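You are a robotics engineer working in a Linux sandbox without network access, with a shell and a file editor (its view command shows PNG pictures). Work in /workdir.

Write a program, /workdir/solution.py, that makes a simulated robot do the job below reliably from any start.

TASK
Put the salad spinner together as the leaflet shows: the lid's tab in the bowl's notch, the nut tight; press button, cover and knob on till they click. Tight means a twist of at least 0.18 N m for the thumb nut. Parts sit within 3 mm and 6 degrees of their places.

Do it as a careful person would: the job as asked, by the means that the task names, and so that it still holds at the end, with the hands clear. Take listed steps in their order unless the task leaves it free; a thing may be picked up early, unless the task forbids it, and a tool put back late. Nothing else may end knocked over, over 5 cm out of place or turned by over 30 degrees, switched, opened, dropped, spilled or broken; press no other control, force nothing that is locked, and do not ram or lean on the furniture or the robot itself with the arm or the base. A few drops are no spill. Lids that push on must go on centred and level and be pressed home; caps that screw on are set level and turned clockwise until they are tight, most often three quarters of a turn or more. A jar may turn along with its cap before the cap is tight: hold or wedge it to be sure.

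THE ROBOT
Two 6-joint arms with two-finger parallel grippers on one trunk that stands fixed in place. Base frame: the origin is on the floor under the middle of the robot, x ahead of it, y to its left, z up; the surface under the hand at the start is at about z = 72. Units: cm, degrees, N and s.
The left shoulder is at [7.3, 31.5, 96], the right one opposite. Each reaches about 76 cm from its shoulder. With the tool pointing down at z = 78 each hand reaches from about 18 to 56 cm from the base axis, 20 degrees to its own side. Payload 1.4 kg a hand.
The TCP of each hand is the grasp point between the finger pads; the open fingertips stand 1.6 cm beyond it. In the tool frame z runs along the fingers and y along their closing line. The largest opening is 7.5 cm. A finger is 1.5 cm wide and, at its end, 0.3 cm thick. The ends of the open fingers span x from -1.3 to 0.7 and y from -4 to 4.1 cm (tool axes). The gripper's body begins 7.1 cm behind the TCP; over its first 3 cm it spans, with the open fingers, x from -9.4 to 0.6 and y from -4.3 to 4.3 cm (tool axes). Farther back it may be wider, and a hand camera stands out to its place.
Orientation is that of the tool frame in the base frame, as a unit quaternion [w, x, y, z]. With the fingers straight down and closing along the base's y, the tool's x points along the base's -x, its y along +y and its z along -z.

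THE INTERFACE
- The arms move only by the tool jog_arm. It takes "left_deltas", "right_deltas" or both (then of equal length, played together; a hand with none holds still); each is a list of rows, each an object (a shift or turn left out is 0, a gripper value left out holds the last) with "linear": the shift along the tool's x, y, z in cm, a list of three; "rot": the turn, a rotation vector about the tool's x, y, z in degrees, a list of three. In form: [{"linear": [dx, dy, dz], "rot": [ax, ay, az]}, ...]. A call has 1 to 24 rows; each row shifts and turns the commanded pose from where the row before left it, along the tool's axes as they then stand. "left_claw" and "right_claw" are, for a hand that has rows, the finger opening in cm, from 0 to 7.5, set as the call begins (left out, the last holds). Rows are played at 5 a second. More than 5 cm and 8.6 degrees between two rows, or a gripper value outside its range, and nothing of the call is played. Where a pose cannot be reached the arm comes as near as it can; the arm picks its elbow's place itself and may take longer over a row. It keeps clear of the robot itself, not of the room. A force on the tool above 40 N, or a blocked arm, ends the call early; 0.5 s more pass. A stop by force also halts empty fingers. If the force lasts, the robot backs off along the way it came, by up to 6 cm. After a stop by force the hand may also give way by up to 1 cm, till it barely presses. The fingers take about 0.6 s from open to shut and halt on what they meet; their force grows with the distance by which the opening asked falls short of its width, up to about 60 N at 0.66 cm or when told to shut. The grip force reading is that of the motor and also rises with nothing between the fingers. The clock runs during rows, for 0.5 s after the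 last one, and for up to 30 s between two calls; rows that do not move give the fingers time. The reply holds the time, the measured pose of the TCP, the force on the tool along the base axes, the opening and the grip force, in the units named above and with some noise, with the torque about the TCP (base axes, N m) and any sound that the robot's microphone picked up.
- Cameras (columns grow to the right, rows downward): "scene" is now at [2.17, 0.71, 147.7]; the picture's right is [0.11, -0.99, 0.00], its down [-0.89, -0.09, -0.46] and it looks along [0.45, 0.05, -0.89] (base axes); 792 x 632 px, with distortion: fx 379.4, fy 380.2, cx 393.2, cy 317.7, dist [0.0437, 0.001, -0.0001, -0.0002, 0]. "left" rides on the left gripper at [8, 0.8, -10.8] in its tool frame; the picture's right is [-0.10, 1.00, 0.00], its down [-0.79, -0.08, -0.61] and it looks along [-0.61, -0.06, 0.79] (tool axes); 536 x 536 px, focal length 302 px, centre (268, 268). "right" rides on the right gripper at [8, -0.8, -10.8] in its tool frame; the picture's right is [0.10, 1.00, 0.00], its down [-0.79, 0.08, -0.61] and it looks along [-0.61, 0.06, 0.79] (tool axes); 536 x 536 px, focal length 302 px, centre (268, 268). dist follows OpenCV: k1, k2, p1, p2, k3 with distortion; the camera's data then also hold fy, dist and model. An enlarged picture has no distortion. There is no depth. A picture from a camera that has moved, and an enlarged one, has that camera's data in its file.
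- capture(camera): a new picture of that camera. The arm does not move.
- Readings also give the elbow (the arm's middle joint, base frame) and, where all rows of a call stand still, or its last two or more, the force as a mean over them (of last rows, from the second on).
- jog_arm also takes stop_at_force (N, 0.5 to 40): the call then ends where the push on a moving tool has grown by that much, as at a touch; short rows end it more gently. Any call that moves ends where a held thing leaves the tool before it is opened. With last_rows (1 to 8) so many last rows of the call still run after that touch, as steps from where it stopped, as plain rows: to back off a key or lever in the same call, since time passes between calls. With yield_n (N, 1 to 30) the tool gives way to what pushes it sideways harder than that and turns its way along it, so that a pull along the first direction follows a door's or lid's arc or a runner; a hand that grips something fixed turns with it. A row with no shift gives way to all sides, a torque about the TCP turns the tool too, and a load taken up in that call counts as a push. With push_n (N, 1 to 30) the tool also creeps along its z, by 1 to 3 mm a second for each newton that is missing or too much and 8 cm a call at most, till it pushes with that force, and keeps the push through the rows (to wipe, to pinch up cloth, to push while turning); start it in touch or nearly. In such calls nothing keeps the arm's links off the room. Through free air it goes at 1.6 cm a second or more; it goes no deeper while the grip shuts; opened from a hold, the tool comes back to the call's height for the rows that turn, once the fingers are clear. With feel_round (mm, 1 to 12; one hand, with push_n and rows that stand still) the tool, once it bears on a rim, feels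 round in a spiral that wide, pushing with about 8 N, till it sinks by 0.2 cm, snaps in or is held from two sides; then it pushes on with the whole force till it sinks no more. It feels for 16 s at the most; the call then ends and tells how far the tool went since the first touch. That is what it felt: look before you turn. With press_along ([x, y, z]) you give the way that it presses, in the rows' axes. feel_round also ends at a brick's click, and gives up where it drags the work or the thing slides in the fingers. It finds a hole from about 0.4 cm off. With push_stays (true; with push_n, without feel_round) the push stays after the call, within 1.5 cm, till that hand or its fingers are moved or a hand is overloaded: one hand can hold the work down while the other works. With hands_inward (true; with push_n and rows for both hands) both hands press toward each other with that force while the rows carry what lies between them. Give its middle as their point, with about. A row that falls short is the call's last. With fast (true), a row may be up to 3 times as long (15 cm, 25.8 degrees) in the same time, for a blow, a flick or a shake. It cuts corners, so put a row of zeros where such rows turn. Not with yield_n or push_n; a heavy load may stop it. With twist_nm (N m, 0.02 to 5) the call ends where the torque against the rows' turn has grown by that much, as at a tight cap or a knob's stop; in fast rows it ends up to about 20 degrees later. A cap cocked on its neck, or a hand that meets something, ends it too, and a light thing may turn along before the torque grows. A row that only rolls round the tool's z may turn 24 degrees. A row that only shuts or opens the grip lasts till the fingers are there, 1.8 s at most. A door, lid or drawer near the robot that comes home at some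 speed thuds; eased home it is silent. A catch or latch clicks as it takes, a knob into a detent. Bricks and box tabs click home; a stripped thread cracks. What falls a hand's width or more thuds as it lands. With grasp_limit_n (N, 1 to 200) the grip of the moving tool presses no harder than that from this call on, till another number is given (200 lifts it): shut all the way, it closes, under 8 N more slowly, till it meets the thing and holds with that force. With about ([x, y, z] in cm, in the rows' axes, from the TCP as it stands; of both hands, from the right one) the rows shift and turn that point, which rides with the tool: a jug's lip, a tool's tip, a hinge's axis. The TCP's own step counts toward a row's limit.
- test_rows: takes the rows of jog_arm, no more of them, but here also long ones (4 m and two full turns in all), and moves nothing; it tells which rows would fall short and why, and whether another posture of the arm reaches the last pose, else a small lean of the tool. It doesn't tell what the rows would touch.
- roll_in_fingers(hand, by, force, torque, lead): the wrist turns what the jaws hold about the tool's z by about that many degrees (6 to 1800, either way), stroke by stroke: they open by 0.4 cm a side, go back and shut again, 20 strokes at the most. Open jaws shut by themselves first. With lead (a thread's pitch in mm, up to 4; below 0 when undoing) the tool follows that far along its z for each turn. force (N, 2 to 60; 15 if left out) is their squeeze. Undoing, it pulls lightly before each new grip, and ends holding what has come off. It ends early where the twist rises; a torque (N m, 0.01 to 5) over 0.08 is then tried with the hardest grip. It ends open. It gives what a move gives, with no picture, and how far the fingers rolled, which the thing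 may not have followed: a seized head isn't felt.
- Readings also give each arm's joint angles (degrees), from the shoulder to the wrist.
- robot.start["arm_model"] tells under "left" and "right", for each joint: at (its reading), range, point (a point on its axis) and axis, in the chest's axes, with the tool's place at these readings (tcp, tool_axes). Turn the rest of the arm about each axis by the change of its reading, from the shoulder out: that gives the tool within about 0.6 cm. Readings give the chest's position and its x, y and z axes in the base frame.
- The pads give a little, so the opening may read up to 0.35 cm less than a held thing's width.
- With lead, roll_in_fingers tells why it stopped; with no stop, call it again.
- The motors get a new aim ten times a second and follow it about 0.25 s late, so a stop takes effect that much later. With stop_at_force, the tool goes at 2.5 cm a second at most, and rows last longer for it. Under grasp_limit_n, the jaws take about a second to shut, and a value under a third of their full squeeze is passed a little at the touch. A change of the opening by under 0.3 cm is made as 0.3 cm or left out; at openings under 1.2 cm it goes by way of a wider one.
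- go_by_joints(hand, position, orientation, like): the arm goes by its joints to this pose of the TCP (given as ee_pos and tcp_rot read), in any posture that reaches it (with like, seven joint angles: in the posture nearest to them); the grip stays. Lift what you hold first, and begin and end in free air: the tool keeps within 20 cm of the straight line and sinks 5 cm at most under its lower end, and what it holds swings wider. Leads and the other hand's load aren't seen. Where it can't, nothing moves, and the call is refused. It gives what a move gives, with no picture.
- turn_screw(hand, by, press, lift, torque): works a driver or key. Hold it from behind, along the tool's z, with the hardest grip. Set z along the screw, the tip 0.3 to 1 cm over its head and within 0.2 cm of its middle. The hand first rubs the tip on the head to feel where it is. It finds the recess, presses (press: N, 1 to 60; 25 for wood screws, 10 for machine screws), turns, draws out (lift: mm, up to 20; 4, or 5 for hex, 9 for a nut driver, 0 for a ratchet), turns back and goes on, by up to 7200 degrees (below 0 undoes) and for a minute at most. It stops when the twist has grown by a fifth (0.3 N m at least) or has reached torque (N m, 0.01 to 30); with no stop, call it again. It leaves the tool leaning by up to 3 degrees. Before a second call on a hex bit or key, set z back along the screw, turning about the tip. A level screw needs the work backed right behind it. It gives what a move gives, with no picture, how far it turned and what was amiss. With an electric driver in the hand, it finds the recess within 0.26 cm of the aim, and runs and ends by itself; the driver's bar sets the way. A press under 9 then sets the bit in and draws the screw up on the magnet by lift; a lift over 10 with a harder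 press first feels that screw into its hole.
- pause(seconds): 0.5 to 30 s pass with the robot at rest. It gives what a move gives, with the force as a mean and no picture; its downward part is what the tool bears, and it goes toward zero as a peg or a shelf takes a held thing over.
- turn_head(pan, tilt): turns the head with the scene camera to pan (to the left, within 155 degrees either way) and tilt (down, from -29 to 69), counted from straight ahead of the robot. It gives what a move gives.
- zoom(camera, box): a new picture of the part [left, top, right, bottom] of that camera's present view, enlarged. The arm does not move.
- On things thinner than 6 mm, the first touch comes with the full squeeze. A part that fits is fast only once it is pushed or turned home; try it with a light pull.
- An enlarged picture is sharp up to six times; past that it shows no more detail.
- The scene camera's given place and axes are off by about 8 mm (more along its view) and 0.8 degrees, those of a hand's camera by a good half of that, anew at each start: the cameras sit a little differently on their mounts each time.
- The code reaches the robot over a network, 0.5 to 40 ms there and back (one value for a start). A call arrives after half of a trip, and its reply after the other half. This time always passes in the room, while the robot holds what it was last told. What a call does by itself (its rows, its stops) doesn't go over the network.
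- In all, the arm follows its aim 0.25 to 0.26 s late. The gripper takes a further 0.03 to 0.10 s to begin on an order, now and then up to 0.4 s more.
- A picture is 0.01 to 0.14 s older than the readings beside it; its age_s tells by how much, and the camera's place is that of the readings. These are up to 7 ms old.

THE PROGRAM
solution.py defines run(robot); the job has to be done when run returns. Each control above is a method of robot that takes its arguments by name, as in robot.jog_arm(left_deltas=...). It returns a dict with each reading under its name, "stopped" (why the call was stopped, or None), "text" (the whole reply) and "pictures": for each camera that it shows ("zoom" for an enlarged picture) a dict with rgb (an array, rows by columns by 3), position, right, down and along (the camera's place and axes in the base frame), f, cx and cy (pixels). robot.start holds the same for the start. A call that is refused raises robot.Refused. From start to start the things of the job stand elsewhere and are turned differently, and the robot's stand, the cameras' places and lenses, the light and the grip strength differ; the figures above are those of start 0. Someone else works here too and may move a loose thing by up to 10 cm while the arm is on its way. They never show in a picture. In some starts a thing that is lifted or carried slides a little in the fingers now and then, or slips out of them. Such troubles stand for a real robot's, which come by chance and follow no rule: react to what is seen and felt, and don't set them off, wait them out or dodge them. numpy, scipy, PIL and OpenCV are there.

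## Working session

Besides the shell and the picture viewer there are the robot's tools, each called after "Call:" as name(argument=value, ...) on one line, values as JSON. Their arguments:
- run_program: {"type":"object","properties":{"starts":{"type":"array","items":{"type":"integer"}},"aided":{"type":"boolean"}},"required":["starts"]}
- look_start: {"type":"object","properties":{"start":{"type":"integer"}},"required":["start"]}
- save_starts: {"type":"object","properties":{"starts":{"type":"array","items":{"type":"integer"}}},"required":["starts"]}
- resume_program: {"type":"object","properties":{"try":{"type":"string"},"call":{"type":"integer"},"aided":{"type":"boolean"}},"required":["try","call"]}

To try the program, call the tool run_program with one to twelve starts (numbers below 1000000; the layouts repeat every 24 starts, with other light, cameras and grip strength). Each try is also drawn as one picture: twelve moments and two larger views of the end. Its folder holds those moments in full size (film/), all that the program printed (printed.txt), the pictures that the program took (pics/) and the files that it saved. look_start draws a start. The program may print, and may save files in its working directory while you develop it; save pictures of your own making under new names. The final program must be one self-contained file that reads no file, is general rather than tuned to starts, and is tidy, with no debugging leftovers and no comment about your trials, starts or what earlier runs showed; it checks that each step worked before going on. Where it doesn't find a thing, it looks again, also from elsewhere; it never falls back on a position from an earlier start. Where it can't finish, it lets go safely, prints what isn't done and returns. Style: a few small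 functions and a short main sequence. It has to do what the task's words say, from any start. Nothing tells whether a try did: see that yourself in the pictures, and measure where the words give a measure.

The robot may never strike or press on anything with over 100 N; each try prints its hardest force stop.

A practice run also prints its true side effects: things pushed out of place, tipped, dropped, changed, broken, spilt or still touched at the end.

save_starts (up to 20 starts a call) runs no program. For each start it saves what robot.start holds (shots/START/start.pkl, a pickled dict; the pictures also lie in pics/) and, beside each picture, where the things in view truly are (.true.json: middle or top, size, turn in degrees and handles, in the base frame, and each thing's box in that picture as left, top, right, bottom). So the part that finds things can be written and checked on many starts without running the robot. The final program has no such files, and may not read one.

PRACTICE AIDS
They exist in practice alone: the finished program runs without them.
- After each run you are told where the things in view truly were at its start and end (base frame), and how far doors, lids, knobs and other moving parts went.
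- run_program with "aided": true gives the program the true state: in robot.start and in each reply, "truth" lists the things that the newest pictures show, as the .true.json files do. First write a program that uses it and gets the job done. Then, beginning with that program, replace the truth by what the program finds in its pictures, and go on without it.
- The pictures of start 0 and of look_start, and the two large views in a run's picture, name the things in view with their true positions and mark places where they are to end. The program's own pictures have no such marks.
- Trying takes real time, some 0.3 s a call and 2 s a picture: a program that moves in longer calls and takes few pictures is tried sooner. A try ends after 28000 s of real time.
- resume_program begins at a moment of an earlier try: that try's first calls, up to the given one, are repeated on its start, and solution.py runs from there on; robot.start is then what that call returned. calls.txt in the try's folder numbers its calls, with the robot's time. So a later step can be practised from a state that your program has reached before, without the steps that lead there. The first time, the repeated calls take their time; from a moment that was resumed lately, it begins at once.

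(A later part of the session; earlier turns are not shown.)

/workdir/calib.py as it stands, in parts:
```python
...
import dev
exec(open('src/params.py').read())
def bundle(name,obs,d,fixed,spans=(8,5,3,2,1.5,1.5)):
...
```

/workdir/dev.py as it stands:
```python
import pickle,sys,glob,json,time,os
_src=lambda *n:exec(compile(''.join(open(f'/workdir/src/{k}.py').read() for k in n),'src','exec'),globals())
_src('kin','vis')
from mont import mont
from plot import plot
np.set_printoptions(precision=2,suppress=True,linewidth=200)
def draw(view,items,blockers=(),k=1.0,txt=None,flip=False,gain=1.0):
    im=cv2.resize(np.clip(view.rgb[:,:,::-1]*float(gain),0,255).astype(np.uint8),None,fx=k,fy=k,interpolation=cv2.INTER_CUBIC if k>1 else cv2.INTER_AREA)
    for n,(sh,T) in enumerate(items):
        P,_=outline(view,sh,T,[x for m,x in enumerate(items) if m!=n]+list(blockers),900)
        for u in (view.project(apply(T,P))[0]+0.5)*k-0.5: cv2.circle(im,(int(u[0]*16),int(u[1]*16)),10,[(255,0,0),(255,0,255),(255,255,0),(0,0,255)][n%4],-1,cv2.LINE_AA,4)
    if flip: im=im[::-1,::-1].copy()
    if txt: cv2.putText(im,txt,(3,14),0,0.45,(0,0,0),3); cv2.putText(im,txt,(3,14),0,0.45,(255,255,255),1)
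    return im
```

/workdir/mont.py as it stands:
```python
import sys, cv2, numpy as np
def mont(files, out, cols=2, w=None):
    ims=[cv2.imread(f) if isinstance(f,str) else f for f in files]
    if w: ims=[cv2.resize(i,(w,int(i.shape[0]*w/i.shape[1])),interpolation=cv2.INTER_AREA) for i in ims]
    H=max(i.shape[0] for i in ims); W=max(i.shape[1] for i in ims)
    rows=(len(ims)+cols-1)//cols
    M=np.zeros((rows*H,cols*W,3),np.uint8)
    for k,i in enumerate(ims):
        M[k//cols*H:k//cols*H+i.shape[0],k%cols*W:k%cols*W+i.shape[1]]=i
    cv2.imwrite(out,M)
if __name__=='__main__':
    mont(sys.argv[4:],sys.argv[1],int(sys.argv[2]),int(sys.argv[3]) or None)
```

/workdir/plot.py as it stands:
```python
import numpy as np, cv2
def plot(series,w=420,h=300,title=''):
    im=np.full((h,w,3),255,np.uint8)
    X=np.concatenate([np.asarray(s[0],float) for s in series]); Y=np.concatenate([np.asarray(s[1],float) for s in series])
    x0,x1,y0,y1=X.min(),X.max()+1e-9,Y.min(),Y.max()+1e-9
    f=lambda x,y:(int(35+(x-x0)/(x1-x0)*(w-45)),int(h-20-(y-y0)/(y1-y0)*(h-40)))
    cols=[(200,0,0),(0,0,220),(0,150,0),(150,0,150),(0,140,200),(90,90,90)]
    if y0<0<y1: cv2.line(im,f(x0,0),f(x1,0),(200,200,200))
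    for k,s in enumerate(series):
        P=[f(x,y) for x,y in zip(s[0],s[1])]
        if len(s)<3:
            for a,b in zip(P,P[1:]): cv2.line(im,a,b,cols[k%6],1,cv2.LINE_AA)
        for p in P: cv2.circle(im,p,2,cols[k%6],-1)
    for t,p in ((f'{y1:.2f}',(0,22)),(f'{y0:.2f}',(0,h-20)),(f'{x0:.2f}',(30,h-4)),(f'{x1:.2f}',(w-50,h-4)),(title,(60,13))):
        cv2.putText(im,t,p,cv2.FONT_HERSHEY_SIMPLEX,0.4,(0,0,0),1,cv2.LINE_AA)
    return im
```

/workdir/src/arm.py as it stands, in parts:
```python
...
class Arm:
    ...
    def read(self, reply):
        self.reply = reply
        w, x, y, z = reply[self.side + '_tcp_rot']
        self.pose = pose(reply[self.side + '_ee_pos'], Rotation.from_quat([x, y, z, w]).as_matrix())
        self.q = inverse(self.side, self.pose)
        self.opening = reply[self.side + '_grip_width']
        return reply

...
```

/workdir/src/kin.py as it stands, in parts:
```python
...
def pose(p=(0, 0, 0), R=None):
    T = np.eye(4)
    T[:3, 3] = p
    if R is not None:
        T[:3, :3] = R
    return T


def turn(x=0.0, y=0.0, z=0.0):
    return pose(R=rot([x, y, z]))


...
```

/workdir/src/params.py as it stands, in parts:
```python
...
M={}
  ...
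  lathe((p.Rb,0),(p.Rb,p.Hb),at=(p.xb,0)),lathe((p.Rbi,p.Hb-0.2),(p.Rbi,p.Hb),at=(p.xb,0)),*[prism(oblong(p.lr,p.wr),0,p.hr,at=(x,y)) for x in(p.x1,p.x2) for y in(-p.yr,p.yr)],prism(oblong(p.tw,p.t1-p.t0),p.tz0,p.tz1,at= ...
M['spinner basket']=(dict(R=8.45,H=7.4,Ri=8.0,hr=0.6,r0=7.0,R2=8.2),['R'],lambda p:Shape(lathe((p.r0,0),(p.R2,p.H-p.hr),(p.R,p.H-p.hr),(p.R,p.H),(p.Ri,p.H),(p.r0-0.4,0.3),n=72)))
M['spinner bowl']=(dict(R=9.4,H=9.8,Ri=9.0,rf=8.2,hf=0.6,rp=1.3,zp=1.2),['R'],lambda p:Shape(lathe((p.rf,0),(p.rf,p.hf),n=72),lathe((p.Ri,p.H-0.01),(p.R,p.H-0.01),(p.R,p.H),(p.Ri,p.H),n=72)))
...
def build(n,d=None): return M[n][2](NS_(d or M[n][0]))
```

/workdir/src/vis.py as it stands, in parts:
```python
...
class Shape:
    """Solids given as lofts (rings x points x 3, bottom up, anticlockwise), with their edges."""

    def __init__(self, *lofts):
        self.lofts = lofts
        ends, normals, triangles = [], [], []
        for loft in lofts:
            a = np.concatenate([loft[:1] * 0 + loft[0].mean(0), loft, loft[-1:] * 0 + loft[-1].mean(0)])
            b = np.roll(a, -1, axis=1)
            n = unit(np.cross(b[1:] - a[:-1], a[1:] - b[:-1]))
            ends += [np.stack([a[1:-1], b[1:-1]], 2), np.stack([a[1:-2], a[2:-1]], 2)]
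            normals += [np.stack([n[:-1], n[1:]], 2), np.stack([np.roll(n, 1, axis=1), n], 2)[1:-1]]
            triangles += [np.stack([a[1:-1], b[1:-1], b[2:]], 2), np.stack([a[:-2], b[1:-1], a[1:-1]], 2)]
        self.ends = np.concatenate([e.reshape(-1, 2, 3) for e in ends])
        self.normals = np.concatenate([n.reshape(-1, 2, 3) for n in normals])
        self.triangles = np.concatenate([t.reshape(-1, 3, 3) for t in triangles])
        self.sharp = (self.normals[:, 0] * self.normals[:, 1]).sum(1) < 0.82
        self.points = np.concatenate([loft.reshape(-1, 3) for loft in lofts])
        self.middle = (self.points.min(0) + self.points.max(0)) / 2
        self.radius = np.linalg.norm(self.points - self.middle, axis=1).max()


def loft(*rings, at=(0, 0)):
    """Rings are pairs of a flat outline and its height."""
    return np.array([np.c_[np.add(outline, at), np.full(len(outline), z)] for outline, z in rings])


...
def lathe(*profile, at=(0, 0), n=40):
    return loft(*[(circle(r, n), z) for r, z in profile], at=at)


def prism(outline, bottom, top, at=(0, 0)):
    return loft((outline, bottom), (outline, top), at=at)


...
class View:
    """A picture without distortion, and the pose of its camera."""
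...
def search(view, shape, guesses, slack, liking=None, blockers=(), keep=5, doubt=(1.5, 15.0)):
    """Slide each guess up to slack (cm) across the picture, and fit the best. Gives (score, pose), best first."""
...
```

Call:
run_program(starts=[13,14,15,16,17,18,19,20,21,22,23], aided=true)

```text
start 13: the program ran to its end; ended at 7 s after 17 calls; force stops 0; side effects: none; picture: runs/012_start13/film.png
truly, at the start (base frame, cm): spinner basket middle [60.2, -22.7, 76.5], turned -80.0 degrees; drive plate middle [65.5, -47.5, 75.2], turned 130.0 degrees; spinner lid middle [56.8, 20.5, 76.0], turned -90.0 degrees; bearing bush middle [41.3, 13.0, 73.5], turned -90.0 degrees; small gear middle [45.6, 33.5, 73.6], turned -163.0 degrees; large gear middle [43.6, 42.2, 74.3], turned -13.0 degrees; crank arm middle [39.8, -31.3, 74.1], turned 16.0 degrees; brake button middle [43.7, 26.7, 74.0], turned 21.0 degrees; gear cover middle [34.9, -18.1, 74.2], turned 117.0 degrees; thumb nut middle [38.0, -51.8, 73.3], turned -113.0 degrees; crank knob middle [54.0, 43.2, 73.2], turned 65.0 degrees; right drying board middle [52.5, -33.8, 72.4], turned -87.0 degrees
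truly, at the end (base frame, cm): spinner basket middle [60.2, -22.7, 76.5], turned -80.0 degrees; drive plate middle [65.5, -47.5, 75.2], turned 130.0 degrees; spinner lid middle [56.8, 20.5, 76.0], turned -90.0 degrees; bearing bush middle [41.3, 13.0, 73.5], turned -90.0 degrees; small gear middle [45.6, 33.5, 73.6], turned -163.0 degrees; large gear middle [43.6, 42.2, 74.3], turned -13.0 degrees; crank arm middle [39.8, -31.3, 74.1], turned 16.0 degrees; brake button middle [43.7, 26.7, 74.0], turned 21.0 degrees; gear cover middle [34.9, -18.1, 74.2], turned 117.0 degrees; thumb nut middle [38.0, -51.8, 73.3], turned -113.0 degrees; crank knob middle [54.0, 43.2, 73.2], turned 65.0 degrees

start 14: the program ran to its end; ended at 7 s after 17 calls; force stops 0; side effects: none; picture: runs/012_start14/film.png
truly, at the start (base frame, cm): spinner basket middle [57.0, -33.0, 76.5], turned -90.0 degrees; drive plate middle [56.7, -54.3, 75.2], turned -173.0 degrees; spinner lid middle [55.8, 13.3, 76.0], turned -88.0 degrees; bearing bush middle [46.1, 29.3, 73.5], turned 57.0 degrees; small gear middle [39.5, 9.1, 73.6], turned 77.0 degrees; large gear middle [36.5, 22.4, 74.6], turned 3.0 degrees; crank arm middle [38.3, -44.7, 74.1], turned -178.0 degrees; brake button middle [39.4, 31.3, 74.0], turned -154.0 degrees; gear cover middle [36.1, -30.7, 74.2], turned -1.0 degrees; thumb nut middle [42.0, -49.5, 73.5], turned 142.0 degrees; crank knob middle [55.4, 29.3, 74.0], turned -179.0 degrees; spinner bowl middle [55.0, -12.0, 76.9], turned -90.0 degrees; right drying board middle [52.5, -43.0, 72.4], turned -90.0 degrees; left drying board middle [51.3, 18.1, 72.4], turned -88.0 degrees
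truly, at the end (base frame, cm): spinner basket middle [57.0, -33.0, 76.5], turned -90.0 degrees; drive plate middle [56.7, -54.3, 75.2], turned -173.0 degrees; spinner lid middle [55.8, 13.3, 76.0], turned -88.0 degrees; bearing bush middle [46.1, 29.3, 73.5], turned 57.0 degrees; small gear middle [39.5, 9.1, 73.6], turned 77.0 degrees; large gear middle [36.5, 22.4, 74.6], turned 3.0 degrees; crank arm middle [38.3, -44.7, 74.1], turned -178.0 degrees; brake button middle [39.4, 31.3, 74.0], turned -154.0 degrees; gear cover middle [36.1, -30.7, 74.2], turned -1.0 degrees; thumb nut middle [42.0, -49.5, 73.5], turned 142.0 degrees; crank knob middle [55.4, 29.3, 74.0], turned -179.0 degrees; right drying board middle [52.5, -43.0, 72.4], turned -90.0 degrees

start 15: the program ran to its end; ended at 7 s after 17 calls; force stops 0; side effects: none; picture: runs/012_start15/film.png
truly, at the start (base frame, cm): spinner basket middle [56.8, -33.0, 76.5], turned -88.0 degrees; drive plate middle [58.7, -55.5, 75.2], turned 106.0 degrees; spinner lid middle [58.8, 11.6, 76.0], turned -89.0 degrees; bearing bush middle [39.2, 2.3, 73.2], turned 96.0 degrees; small gear middle [43.4, 10.8, 73.6], turned -89.0 degrees; large gear middle [49.3, 28.7, 74.6], turned 179.0 degrees; crank arm middle [40.5, -40.3, 74.1], turned 58.0 degrees; brake button middle [42.3, 37.4, 73.2], turned -83.0 degrees; gear cover middle [35.0, -21.8, 74.0], turned 90.0 degrees; thumb nut middle [36.2, -51.9, 72.7], turned -180.0 degrees; crank knob middle [64.5, 28.6, 74.0], turned 52.0 degrees; spinner bowl middle [55.0, -12.0, 76.9], turned -90.0 degrees; left drying board middle [54.5, 16.5, 72.4], turned -89.0 degrees
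truly, at the end (base frame, cm): spinner basket middle [56.8, -33.0, 76.5], turned -88.0 degrees; drive plate middle [58.7, -55.5, 75.2], turned 106.0 degrees; spinner lid middle [58.8, 11.6, 76.0], turned -89.0 degrees; bearing bush middle [39.2, 2.3, 73.2], turned 96.0 degrees; small gear middle [43.4, 10.8, 73.6], turned -89.0 degrees; large gear middle [49.3, 28.7, 74.6], turned 179.0 degrees; crank arm middle [40.5, -40.3, 74.1], turned 58.0 degrees; brake button middle [42.3, 37.4, 73.2], turned -83.0 degrees; gear cover middle [35.0, -21.8, 74.0], turned 90.0 degrees; thumb nut middle [36.2, -51.9, 72.7], turned -180.0 degrees; crank knob middle [64.5, 28.6, 74.0], turned 52.0 degrees; right drying board middle [52.6, -43.1, 72.4], turned -88.0 degrees

start 16: the program ran to its end; ended at 7 s after 17 calls; force stops 0; side effects: none; picture: runs/012_start16/film.png
truly, at the start (base frame, cm): spinner basket middle [59.4, -21.3, 76.5], turned 8.0 degrees; drive plate middle [53.6, -41.7, 75.2], turned 85.0 degrees; spinner lid middle [55.9, 28.8, 76.0], turned -89.0 degrees; bearing bush middle [39.8, 25.0, 73.5], turned -81.0 degrees; small gear middle [37.6, 31.2, 73.6], turned 8.0 degrees; large gear middle [38.4, 37.5, 74.6], turned 43.0 degrees; crank arm middle [39.4, -23.8, 74.1], turned -172.0 degrees; brake button middle [36.8, 47.0, 74.0], turned 89.0 degrees; gear cover middle [37.7, -8.9, 74.1], turned 6.0 degrees; thumb nut middle [38.0, -38.5, 73.5], turned 55.0 degrees; crank knob middle [53.1, 47.0, 74.0], turned 34.0 degrees; left drying board middle [51.5, 33.7, 72.4], turned -89.0 degrees; right drying board middle [51.4, -29.6, 72.4], turned -89.0 degrees; spinner bowl middle [55.0, 3.0, 76.9], turned -90.0 degrees
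truly, at the end (base frame, cm): spinner basket middle [59.4, -21.3, 76.5], turned 8.0 degrees; drive plate middle [53.6, -41.7, 75.2], turned 85.0 degrees; spinner lid middle [55.9, 28.8, 76.0], turned -89.0 degrees; bearing bush middle [39.8, 25.0, 73.5], turned -81.0 degrees; small gear middle [37.6, 31.2, 73.6], turned 8.0 degrees; large gear middle [38.4, 37.5, 74.6], turned 43.0 degrees; crank arm middle [39.4, -23.8, 74.1], turned -172.0 degrees; brake button middle [36.8, 47.0, 74.0], turned 89.0 degrees; gear cover middle [37.7, -8.9, 74.1], turned 6.0 degrees; thumb nut middle [38.0, -38.5, 73.5], turned 55.0 degrees; crank knob middle [53.1, 47.0, 74.0], turned 34.0 degrees; left drying board middle [51.5, 33.7, 72.4], turned -89.0 degrees

start 17: the program ran to its end; ended at 7 s after 17 calls; force stops 0; side effects: none; picture: runs/012_start17/film.png
truly, at the start (base frame, cm): spinner basket middle [55.7, -23.3, 76.5], turned -84.0 degrees; drive plate middle [67.4, -44.3, 75.2], turned 155.0 degrees; spinner lid middle [60.5, 24.1, 76.0], turned -88.0 degrees; bearing bush middle [45.2, 16.2, 73.5], turned -88.0 degrees; small gear middle [49.3, 40.1, 73.6], turned 11.0 degrees; large gear middle [45.5, 27.8, 74.6], turned -60.0 degrees; crank arm middle [38.0, -36.5, 74.1], turned -80.0 degrees; brake button middle [37.1, 31.0, 73.2], turned -144.0 degrees; gear cover middle [35.8, -18.5, 74.3], turned 147.0 degrees; thumb nut middle [39.0, -53.2, 73.3], turned -19.0 degrees; crank knob middle [61.0, 37.1, 74.0], turned 50.0 degrees; right drying board middle [52.4, -33.7, 72.4], turned -84.0 degrees; left drying board middle [56.1, 29.0, 72.4], turned -88.0 degrees
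truly, at the end (base frame, cm): spinner basket middle [55.7, -23.3, 76.5], turned -84.0 degrees; drive plate middle [67.4, -44.3, 75.2], turned 155.0 degrees; spinner lid middle [60.5, 24.1, 76.0], turned -88.0 degrees; bearing bush middle [45.2, 16.2, 73.5], turned -88.0 degrees; small gear middle [49.3, 40.1, 73.6], turned 11.0 degrees; large gear middle [45.5, 27.8, 74.6], turned -60.0 degrees; crank arm middle [38.0, -36.5, 74.1], turned -80.0 degrees; brake button middle [37.1, 31.0, 73.2], turned -144.0 degrees; gear cover middle [35.8, -18.5, 74.3], turned 147.0 degrees; thumb nut middle [39.0, -53.2, 73.3], turned -19.0 degrees; crank knob middle [61.0, 37.1, 74.0], turned 50.0 degrees

start 18: the program ran to its end; ended at 8 s after 17 calls; force stops 0; side effects: none; picture: runs/012_start18/film.png
truly, at the start (base frame, cm): spinner basket middle [57.4, -23.5, 76.5], turned -90.0 degrees; drive plate middle [64.6, -43.5, 75.2], turned 97.0 degrees; spinner lid middle [56.8, 20.5, 76.0], turned -90.0 degrees; bearing bush middle [40.7, 17.1, 73.5], turned 160.0 degrees; small gear middle [37.1, 26.0, 73.4], turned -10.0 degrees; large gear middle [41.4, 34.1, 74.6], turned 56.0 degrees; crank arm middle [36.8, -23.2, 73.9], turned 132.0 degrees; brake button middle [36.4, 11.9, 73.2], turned -6.0 degrees; gear cover middle [36.8, -5.5, 73.6], turned 164.0 degrees; thumb nut middle [36.3, -41.0, 72.7], turned -95.0 degrees; crank knob middle [61.3, 35.2, 74.0], turned -76.0 degrees; spinner bowl middle [55.0, -2.0, 76.9], turned -90.0 degrees; right drying board middle [52.9, -33.5, 72.4], turned -90.0 degrees; left drying board middle [52.5, 25.5, 72.4], turned -90.0 degrees
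truly, at the end (base frame, cm): spinner basket middle [57.4, -23.5, 76.5], turned -90.0 degrees; drive plate middle [64.6, -43.5, 75.2], turned 97.0 degrees; spinner lid middle [56.8, 20.5, 76.0], turned -90.0 degrees; bearing bush middle [40.7, 17.1, 73.5], turned 160.0 degrees; small gear middle [37.1, 26.0, 73.4], turned -10.0 degrees; large gear middle [41.4, 34.1, 74.6], turned 56.0 degrees; crank arm middle [36.8, -23.2, 73.9], turned 132.0 degrees; brake button middle [36.4, 11.9, 73.2], turned -6.0 degrees; gear cover middle [36.8, -5.5, 73.6], turned 164.0 degrees; thumb nut middle [36.3, -41.0, 72.7], turned -95.0 degrees; crank knob middle [61.3, 35.2, 74.0], turned -76.0 degrees

start 19: the program ran to its end; ended at 8 s after 17 calls; force stops 0; side effects: none; picture: runs/012_start19/film.png
truly, at the start (base frame, cm): spinner basket middle [59.4, -27.2, 76.5], turned 3.0 degrees; drive plate middle [57.0, -48.0, 75.2], turned -90.0 degrees; spinner lid middle [61.1, 14.9, 76.0], turned 4.0 degrees; bearing bush middle [36.6, 29.0, 73.1], turned -94.0 degrees; small gear middle [38.6, 11.5, 73.6], turned 47.0 degrees; large gear middle [43.3, 24.3, 74.6], turned -138.0 degrees; crank arm middle [40.8, -40.7, 74.1], turned 67.0 degrees; brake button middle [41.4, 37.4, 73.2], turned -48.0 degrees; gear cover middle [36.0, -24.3, 74.2], turned -107.0 degrees; thumb nut middle [37.0, -53.5, 73.3], turned 145.0 degrees; crank knob middle [57.6, 32.2, 74.0], turned 153.0 degrees; spinner bowl middle [55.0, -7.0, 76.9], turned -90.0 degrees; right drying board middle [52.5, -38.0, 72.4], turned -90.0 degrees; left drying board middle [52.5, 20.5, 72.4], turned -90.0 degrees
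truly, at the end (base frame, cm): spinner basket middle [59.4, -27.2, 76.5], turned 3.0 degrees; drive plate middle [57.0, -48.0, 75.2], turned -90.0 degrees; spinner lid middle [61.1, 14.9, 76.0], turned 4.0 degrees; bearing bush middle [36.6, 29.0, 73.1], turned -94.0 degrees; small gear middle [38.6, 11.5, 73.6], turned 47.0 degrees; large gear middle [43.3, 24.3, 74.6], turned -138.0 degrees; crank arm middle [40.8, -40.7, 74.1], turned 67.0 degrees; brake button middle [41.4, 37.4, 73.2], turned -48.0 degrees; gear cover middle [36.0, -24.3, 74.2], turned -107.0 degrees; thumb nut middle [37.0, -53.5, 73.3], turned 145.0 degrees; crank knob middle [57.6, 32.2, 74.0], turned 153.0 degrees

start 20: the program ran to its end; ended at 7 s after 17 calls; force stops 0; side effects: none; picture: runs/012_start20/film.png
truly, at the start (base frame, cm): spinner basket middle [63.0, -29.5, 76.5], turned -92.0 degrees; drive plate middle [71.1, -52.3, 75.2], turned 148.0 degrees; spinner lid middle [64.4, 18.4, 76.0], turned -80.0 degrees; bearing bush middle [45.3, 6.5, 72.7], turned -85.0 degrees; small gear middle [49.2, 15.2, 73.6], turned -80.0 degrees; large gear middle [43.0, 20.1, 74.2], turned 89.0 degrees; crank arm middle [42.2, -39.0, 73.9], turned -121.0 degrees; brake button middle [49.8, 31.4, 74.0], turned 135.0 degrees; gear cover middle [42.0, -12.6, 73.6], turned -78.0 degrees; thumb nut middle [41.9, -52.1, 73.2], turned 113.0 degrees; crank knob middle [55.0, 35.3, 74.0], turned 162.0 degrees; right drying board middle [58.0, -39.3, 72.4], turned -92.0 degrees
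truly, at the end (base frame, cm): spinner basket middle [63.0, -29.5, 76.5], turned -92.0 degrees; drive plate middle [71.1, -52.3, 75.2], turned 148.0 degrees; spinner lid middle [64.4, 18.4, 76.0], turned -80.0 degrees; bearing bush middle [45.3, 6.5, 72.7], turned -85.0 degrees; small gear middle [49.2, 15.2, 73.6], turned -80.0 degrees; large gear middle [43.0, 20.1, 74.2], turned 89.0 degrees; crank arm middle [42.2, -39.0, 73.9], turned -121.0 degrees; brake button middle [49.8, 31.4, 74.0], turned 135.0 degrees; gear cover middle [42.0, -12.6, 73.6], turned -78.0 degrees; thumb nut middle [41.9, -52.1, 73.2], turned 113.0 degrees; crank knob middle [55.0, 35.3, 74.0], turned 162.0 degrees

start 21: the program ran to its end; ended at 8 s after 17 calls; force stops 0; side effects: none; picture: runs/012_start21/film.png
truly, at the start (base frame, cm): spinner basket middle [57.8, -15.2, 76.5], turned 10.0 degrees; drive plate middle [55.1, -36.5, 75.2], turned 93.0 degrees; spinner lid middle [61.0, 33.4, 76.0], turned -87.0 degrees; bearing bush middle [44.8, 48.8, 73.5], turned -99.0 degrees; small gear middle [38.3, 31.6, 73.6], turned 27.0 degrees; large gear middle [42.2, 39.6, 74.6], turned -96.0 degrees; crank arm middle [41.1, -42.9, 74.1], turned 6.0 degrees; brake button middle [36.4, 20.8, 73.2], turned -27.0 degrees; gear cover middle [36.0, -5.1, 74.1], turned 56.0 degrees; thumb nut middle [39.6, -36.9, 73.5], turned 141.0 degrees; crank knob middle [58.2, 48.7, 74.0], turned 91.0 degrees; spinner bowl middle [55.0, 8.0, 76.9], turned -90.0 degrees; left drying board middle [53.1, 36.0, 72.4], turned -96.0 degrees; right drying board middle [51.0, -23.7, 72.4], turned -87.0 degrees
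truly, at the end (base frame, cm): spinner basket middle [57.8, -15.2, 76.5], turned 10.0 degrees; drive plate middle [55.1, -36.5, 75.2], turned 93.0 degrees; spinner lid middle [61.0, 33.4, 76.0], turned -87.0 degrees; bearing bush middle [44.8, 48.8, 73.5], turned -99.0 degrees; small gear middle [38.3, 31.6, 73.6], turned 27.0 degrees; large gear middle [42.2, 39.6, 74.6], turned -96.0 degrees; crank arm middle [41.1, -42.9, 74.1], turned 6.0 degrees; brake button middle [36.4, 20.8, 73.2], turned -27.0 degrees; gear cover middle [36.0, -5.1, 74.1], turned 56.0 degrees; thumb nut middle [39.6, -36.9, 73.5], turned 141.0 degrees; crank knob middle [58.2, 48.7, 74.0], turned 91.0 degrees

start 22: the program ran to its end; ended at 8 s after 17 calls; force stops 0; side effects: none; picture: runs/012_start22/film.png
truly, at the start (base frame, cm): spinner basket middle [56.9, -17.5, 76.5], turned -90.0 degrees; drive plate middle [56.9, -37.5, 75.2], turned -90.0 degrees; spinner lid middle [57.6, 24.5, 76.0], turned -89.0 degrees; bearing bush middle [43.8, 45.5, 73.1], turned 41.0 degrees; small gear middle [40.7, 24.4, 73.6], turned 81.0 degrees; large gear middle [39.5, 31.2, 74.6], turned -169.0 degrees; crank arm middle [41.6, -26.6, 74.1], turned -90.0 degrees; brake button middle [43.3, 38.7, 74.0], turned -104.0 degrees; gear cover middle [37.7, -15.7, 74.4], turned -138.0 degrees; thumb nut middle [36.8, -34.0, 73.2], turned 147.0 degrees; crank knob middle [64.0, 38.2, 74.0], turned -71.0 degrees; right drying board middle [52.4, -27.5, 72.4], turned -90.0 degrees; left drying board middle [53.3, 29.5, 72.4], turned -89.0 degrees
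truly, at the end (base frame, cm): spinner basket middle [56.9, -17.5, 76.5], turned -90.0 degrees; drive plate middle [56.9, -37.5, 75.2], turned -90.0 degrees; spinner lid middle [57.6, 24.5, 76.0], turned -89.0 degrees; bearing bush middle [43.8, 45.5, 73.1], turned 41.0 degrees; small gear middle [40.7, 24.4, 73.6], turned 81.0 degrees; large gear middle [39.5, 31.2, 74.6], turned -169.0 degrees; crank arm middle [41.6, -26.6, 74.1], turned -90.0 degrees; brake button middle [43.3, 38.7, 74.0], turned -104.0 degrees; gear cover middle [37.7, -15.7, 74.4], turned -138.0 degrees; thumb nut middle [36.8, -34.0, 73.2], turned 147.0 degrees; crank knob middle [64.0, 38.2, 74.0], turned -71.0 degrees

start 23: the program ran to its end; ended at 8 s after 17 calls; force stops 0; side effects: none; picture: runs/012_start23/film.png
truly, at the start (base frame, cm): spinner basket middle [56.1, -18.6, 76.5], turned -89.0 degrees; drive plate middle [60.9, -41.1, 75.2], turned -176.0 degrees; spinner lid middle [56.7, 26.2, 76.0], turned -101.0 degrees; bearing bush middle [35.6, 21.7, 73.1], turned 179.0 degrees; small gear middle [43.5, 26.6, 73.6], turned -52.0 degrees; large gear middle [38.2, 38.6, 74.3], turned 143.0 degrees; crank arm middle [40.3, -33.0, 74.1], turned 44.0 degrees; brake button middle [47.7, 41.0, 74.0], turned -3.0 degrees; gear cover middle [38.7, 2.5, 73.6], turned 74.0 degrees; thumb nut middle [37.7, -42.3, 73.5], turned 153.0 degrees; crank knob middle [55.3, 44.5, 74.0], turned 7.0 degrees; right drying board middle [51.8, -28.7, 72.4], turned -89.0 degrees; left drying board middle [53.4, 31.9, 72.4], turned -101.0 degrees
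truly, at the end (base frame, cm): spinner basket middle [56.1, -18.6, 76.5], turned -89.0 degrees; drive plate middle [60.9, -41.1, 75.2], turned -176.0 degrees; spinner lid middle [56.7, 26.2, 76.0], turned -101.0 degrees; bearing bush middle [35.6, 21.7, 73.1], turned 179.0 degrees; small gear middle [43.5, 26.6, 73.6], turned -52.0 degrees; large gear middle [38.2, 38.6, 74.3], turned 143.0 degrees; crank arm middle [40.3, -33.0, 74.1], turned 44.0 degrees; brake button middle [47.7, 41.0, 74.0], turned -3.0 degrees; gear cover middle [38.7, 2.5, 73.6], turned 74.0 degrees; thumb nut middle [37.7, -42.3, 73.5], turned 153.0 degrees; crank knob middle [55.3, 44.5, 74.0], turned 7.0 degrees
```

```bash
cd /workdir
python -c "
from dev import *
L=pickle.load(open('runs/006_start1/log.pkl','rb'))
ims=[l['pic']['rgb'][::1,::1,::-1] for l in L if l['name']=='spinner bowl'][1:5]+[l['pic']['rgb'][::1,::1,::-1] for l in L if l['name']=='spinner basket'][2:4]
mont(ims,'v/a.png',3)"
```

```text
(no output)
```

View /workdir/v/a.png

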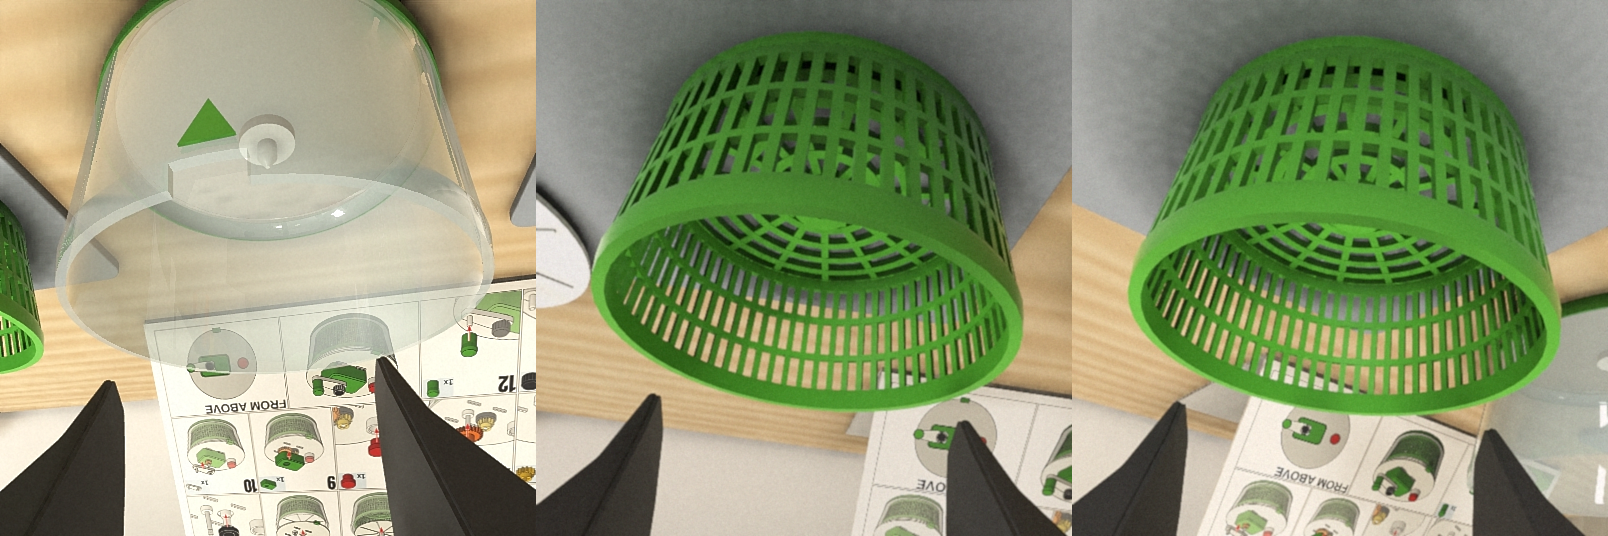

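```bash
cd /workdir && python - <<'EOF'
s=open('src/vis.py').read()
s=s.replace('''    """Solids given as lofts (rings x points x 3, bottom up, anticlockwise), with their edges."""
''','''    """Solids given as lofts (rings x points x 3, bottom up, anticlockwise), with their edges.

    A loft that ends on its first ring is a hoop; any other is capped."""
''')
s=s.replace('''            a = np.concatenate([loft[:1] * 0 + loft[0].mean(0), loft, loft[-1:] * 0 + loft[-1].mean(0)])
''','''            hoop = np.allclose(loft[0], loft[-1])
            caps = loft[[-2, 1]] if hoop else loft[[0, -1]] * 0 + loft[[0, -1]].mean(1, keepdims=True)
            a = np.concatenate([caps[:1], loft, caps[1:]])
''')
s=s.replace('''def prism(outline''','''def hoop(inner, outer, bottom, top, at=(0, 0), n=72):
    return lathe((inner, bottom), (outer, bottom), (outer, top), (inner, top), (inner, bottom), at=at, n=n)


def prism(outline''')
open('src/vis.py','w').write(s)
s=open('src/params.py').read()
i=s.index("M['spinner basket']"); j=s.index('ORIGIN=')
s=s[:i]+'''M['spinner basket']=(dict(R=8.45,H=7.38,Ri=8.0,hr=0.58,r0=7.05,R2=8.3,rh=0.5,zh=0.6),['R'],lambda p:Shape(lathe((p.r0,0),(p.R2,p.H-p.hr),(p.R,p.H-p.hr),(p.R,p.H),(p.Ri,p.H),(p.Ri,p.H-p.hr),(p.r0-0.9,1.2),(p.r0-2,0.3),(0.01,0.1),n=72),lathe((p.rh,0.3),(p.rh,p.zh))))
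def tri(p): return np.array([[[x,-p.ty-d,z] for x,z in ((-p.tw,p.t1),(0,p.t0),(p.tw,p.t1))] for d in (0,0.03)])
M['spinner bowl']=(dict(R=9.4,H=9.8,Ri=8.95,rf=8.2,hf=0.6,rp=1.3,zp=1.2,zp0=0.6,ty=9.25,tw=0.9,t1=8.7,t0=7.3,rq=0.4,zq=2.0),['R'],lambda p:Shape(hoop(p.rf-0.01,p.rf,0,p.hf),hoop(p.Ri,p.R,p.H-0.01,p.H),lathe((p.rp,p.zp0),(p.rp,p.zp)),lathe((p.rq,p.zp),(p.rq,p.zq),(0.1,p.zq+0.4)),tri(p)))
'''+s[j:]
open('src/params.py','w').write(s)
EOF
cat >> dev.py <<'EOF'
def surveys(): return {int(f.split('start')[1].split('/')[0]):pickle.load(open(f,'rb')) for f in sorted(glob.glob('/workdir/runs/01[012]_start*/log.pkl'))}
EOF
cat > calib2.py <<'EOF'
from calib import *
S=surveys(); L=pickle.load(open('runs/006_start1/log.pkl','rb'))+pickle.load(open('runs/006_start19/log.pkl','rb')); ims=[]
for name in ('spinner bowl','spinner basket'):
    d,fixed,_=M[name]; d=dict(d); sh=build(name); obs=[]
    src=[(S[k]['zooms'][name],S[k]['truth'][name]) for k in (1,2,3,4,7,9,12,14)]+[(l['pic'],l['truth']) for l in L if l['name']==name]
    for pic,t in src:
        v=View(pic); G=[pose(t['centre'])@turn(z=-90)@pose([0,0,-t['size'][2]/2])]
        G=[pose((np.array(t['centre'])-v.eye)*s)@g for g in G for s in (-0.05,0,0.05)]
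        s,T=search(v,sh,G,4)[0]; obs.append(dict(view=v,T=T,i=0))
    d=bundle(name,obs,d,fixed)
    ims+=[draw(o['view'],[(build(name,d),o['T'])],k=530/o['view'].size[0],txt=f"{o['s']:.2f}") for o in obs[:1]+obs[-5:-3]]
mont(ims,'v/a.png',3)
EOF
python calib2.py
```

```text
spinner bowl H=9.200 Ri=9.006 rf=8.182 hf=0.199 rp=1.362 zp=0.416 zp0=-0.018(0.02) ty=9.463(0.02) tw=1.001(0.04) t1=8.412(0.03) t0=7.090(0.05) rq=0.473 zq=1.825(0.05) | fixed {'R': 9.4} scores [0.46 0.57 0.49 0.58 0.57 0.47 0.62 0.56 0.56 0.46 0.18 0.17]
spinner basket H=7.389 Ri=7.992 hr=0.852 r0=7.055 R2=8.275 rh=0.355 zh=0.794(0.02) | fixed {'R': 8.45} scores [0.86 0.87 0.85 0.84 0.86 0.88 0.88 0.85 0.84 0.83 0.64 0.67 0.74 0.7 ]
```

View /workdir/v/a.png

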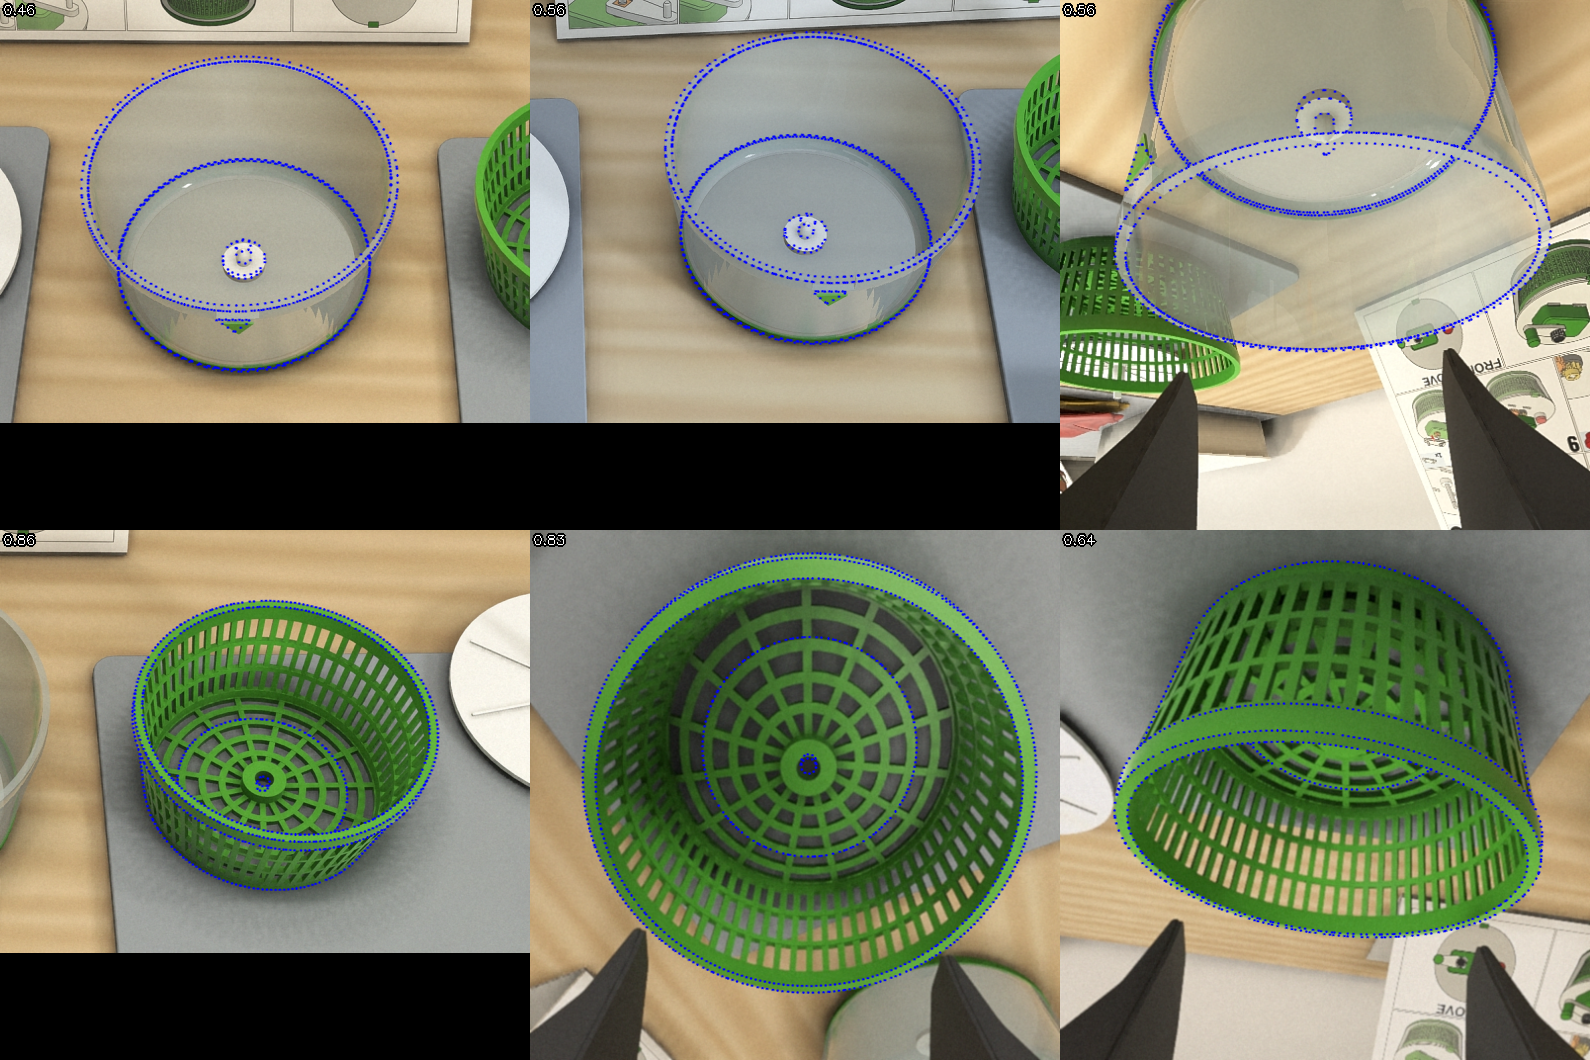

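```bash
cd /workdir && python - <<'EOF'
s=open('src/params.py').read()
i=s.index("M['spinner bowl']"); j=s.index('ORIGIN=')
s=s[:i]+'''M['spinner bowl']=(dict(R=9.4,H=9.8,rf=8.2,hf=0.5,rw=8.0,rp=1.35,zp=1.0,zp0=0.6,ty=9.3,tw=1.0,t1=8.8,t0=7.4,rq=0.45,zq=2.0,nw=1.2,nd=0.6),['R','rw'],lambda p:Shape(lathe((p.rf,0),(p.rf,p.hf),(p.R,p.H),(7.6,1.8),(7.1,0.9),(6.2,0.45),(0.01,0.4),n=72),lathe((p.rp,p.zp0),(p.rp,p.zp)),lathe((p.rq,p.zp),(p.rq,p.zq),(0.1,p.zq+0.4)),tri(p)))
'''+s[j:]
s=s.replace("(p.r0-0.9,1.2),(p.r0-2,0.3),(0.01,0.1),n=72),lathe((p.rh,0.3),(p.rh,p.zh))))","(6.7,1.8),(6.3,0.9),(5.5,0.3),(0.01,0.1),n=72),lathe((p.rb,0.3),(p.rb,p.zh)),lathe((p.rh,0.3),(p.rh,p.zh))))").replace("rh=0.5,zh=0.6","rh=0.5,zh=0.8,rb=1.3").replace('hr=0.58','hr=0.85')
open('src/params.py','w').write(s)
EOF
python calib2.py
```

```text
spinner bowl H=9.826 rf=7.951 hf=0.423(0.04) rp=1.387 zp=1.034 zp0=0.545 ty=9.372 tw=1.256(0.02) t1=8.942(0.02) t0=7.296(0.03) rq=0.491 zq=2.309(0.02) nw=1.200(0.10) nd=0.600(0.10) | fixed {'R': 9.4, 'rw': 8.0} scores [0.79 0.73 0.53 0.78 0.8  0.74 0.79 0.75 0.67 0.64 0.24 0.19]
spinner basket H=7.385 Ri=7.993 hr=0.869 r0=7.060 R2=8.245 rh=0.559 zh=1.084 rb=1.303 | fixed {'R': 8.45} scores [0.88 0.89 0.88 0.87 0.88 0.91 0.91 0.88 0.89 0.89 0.65 0.7  0.77 0.45]
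```

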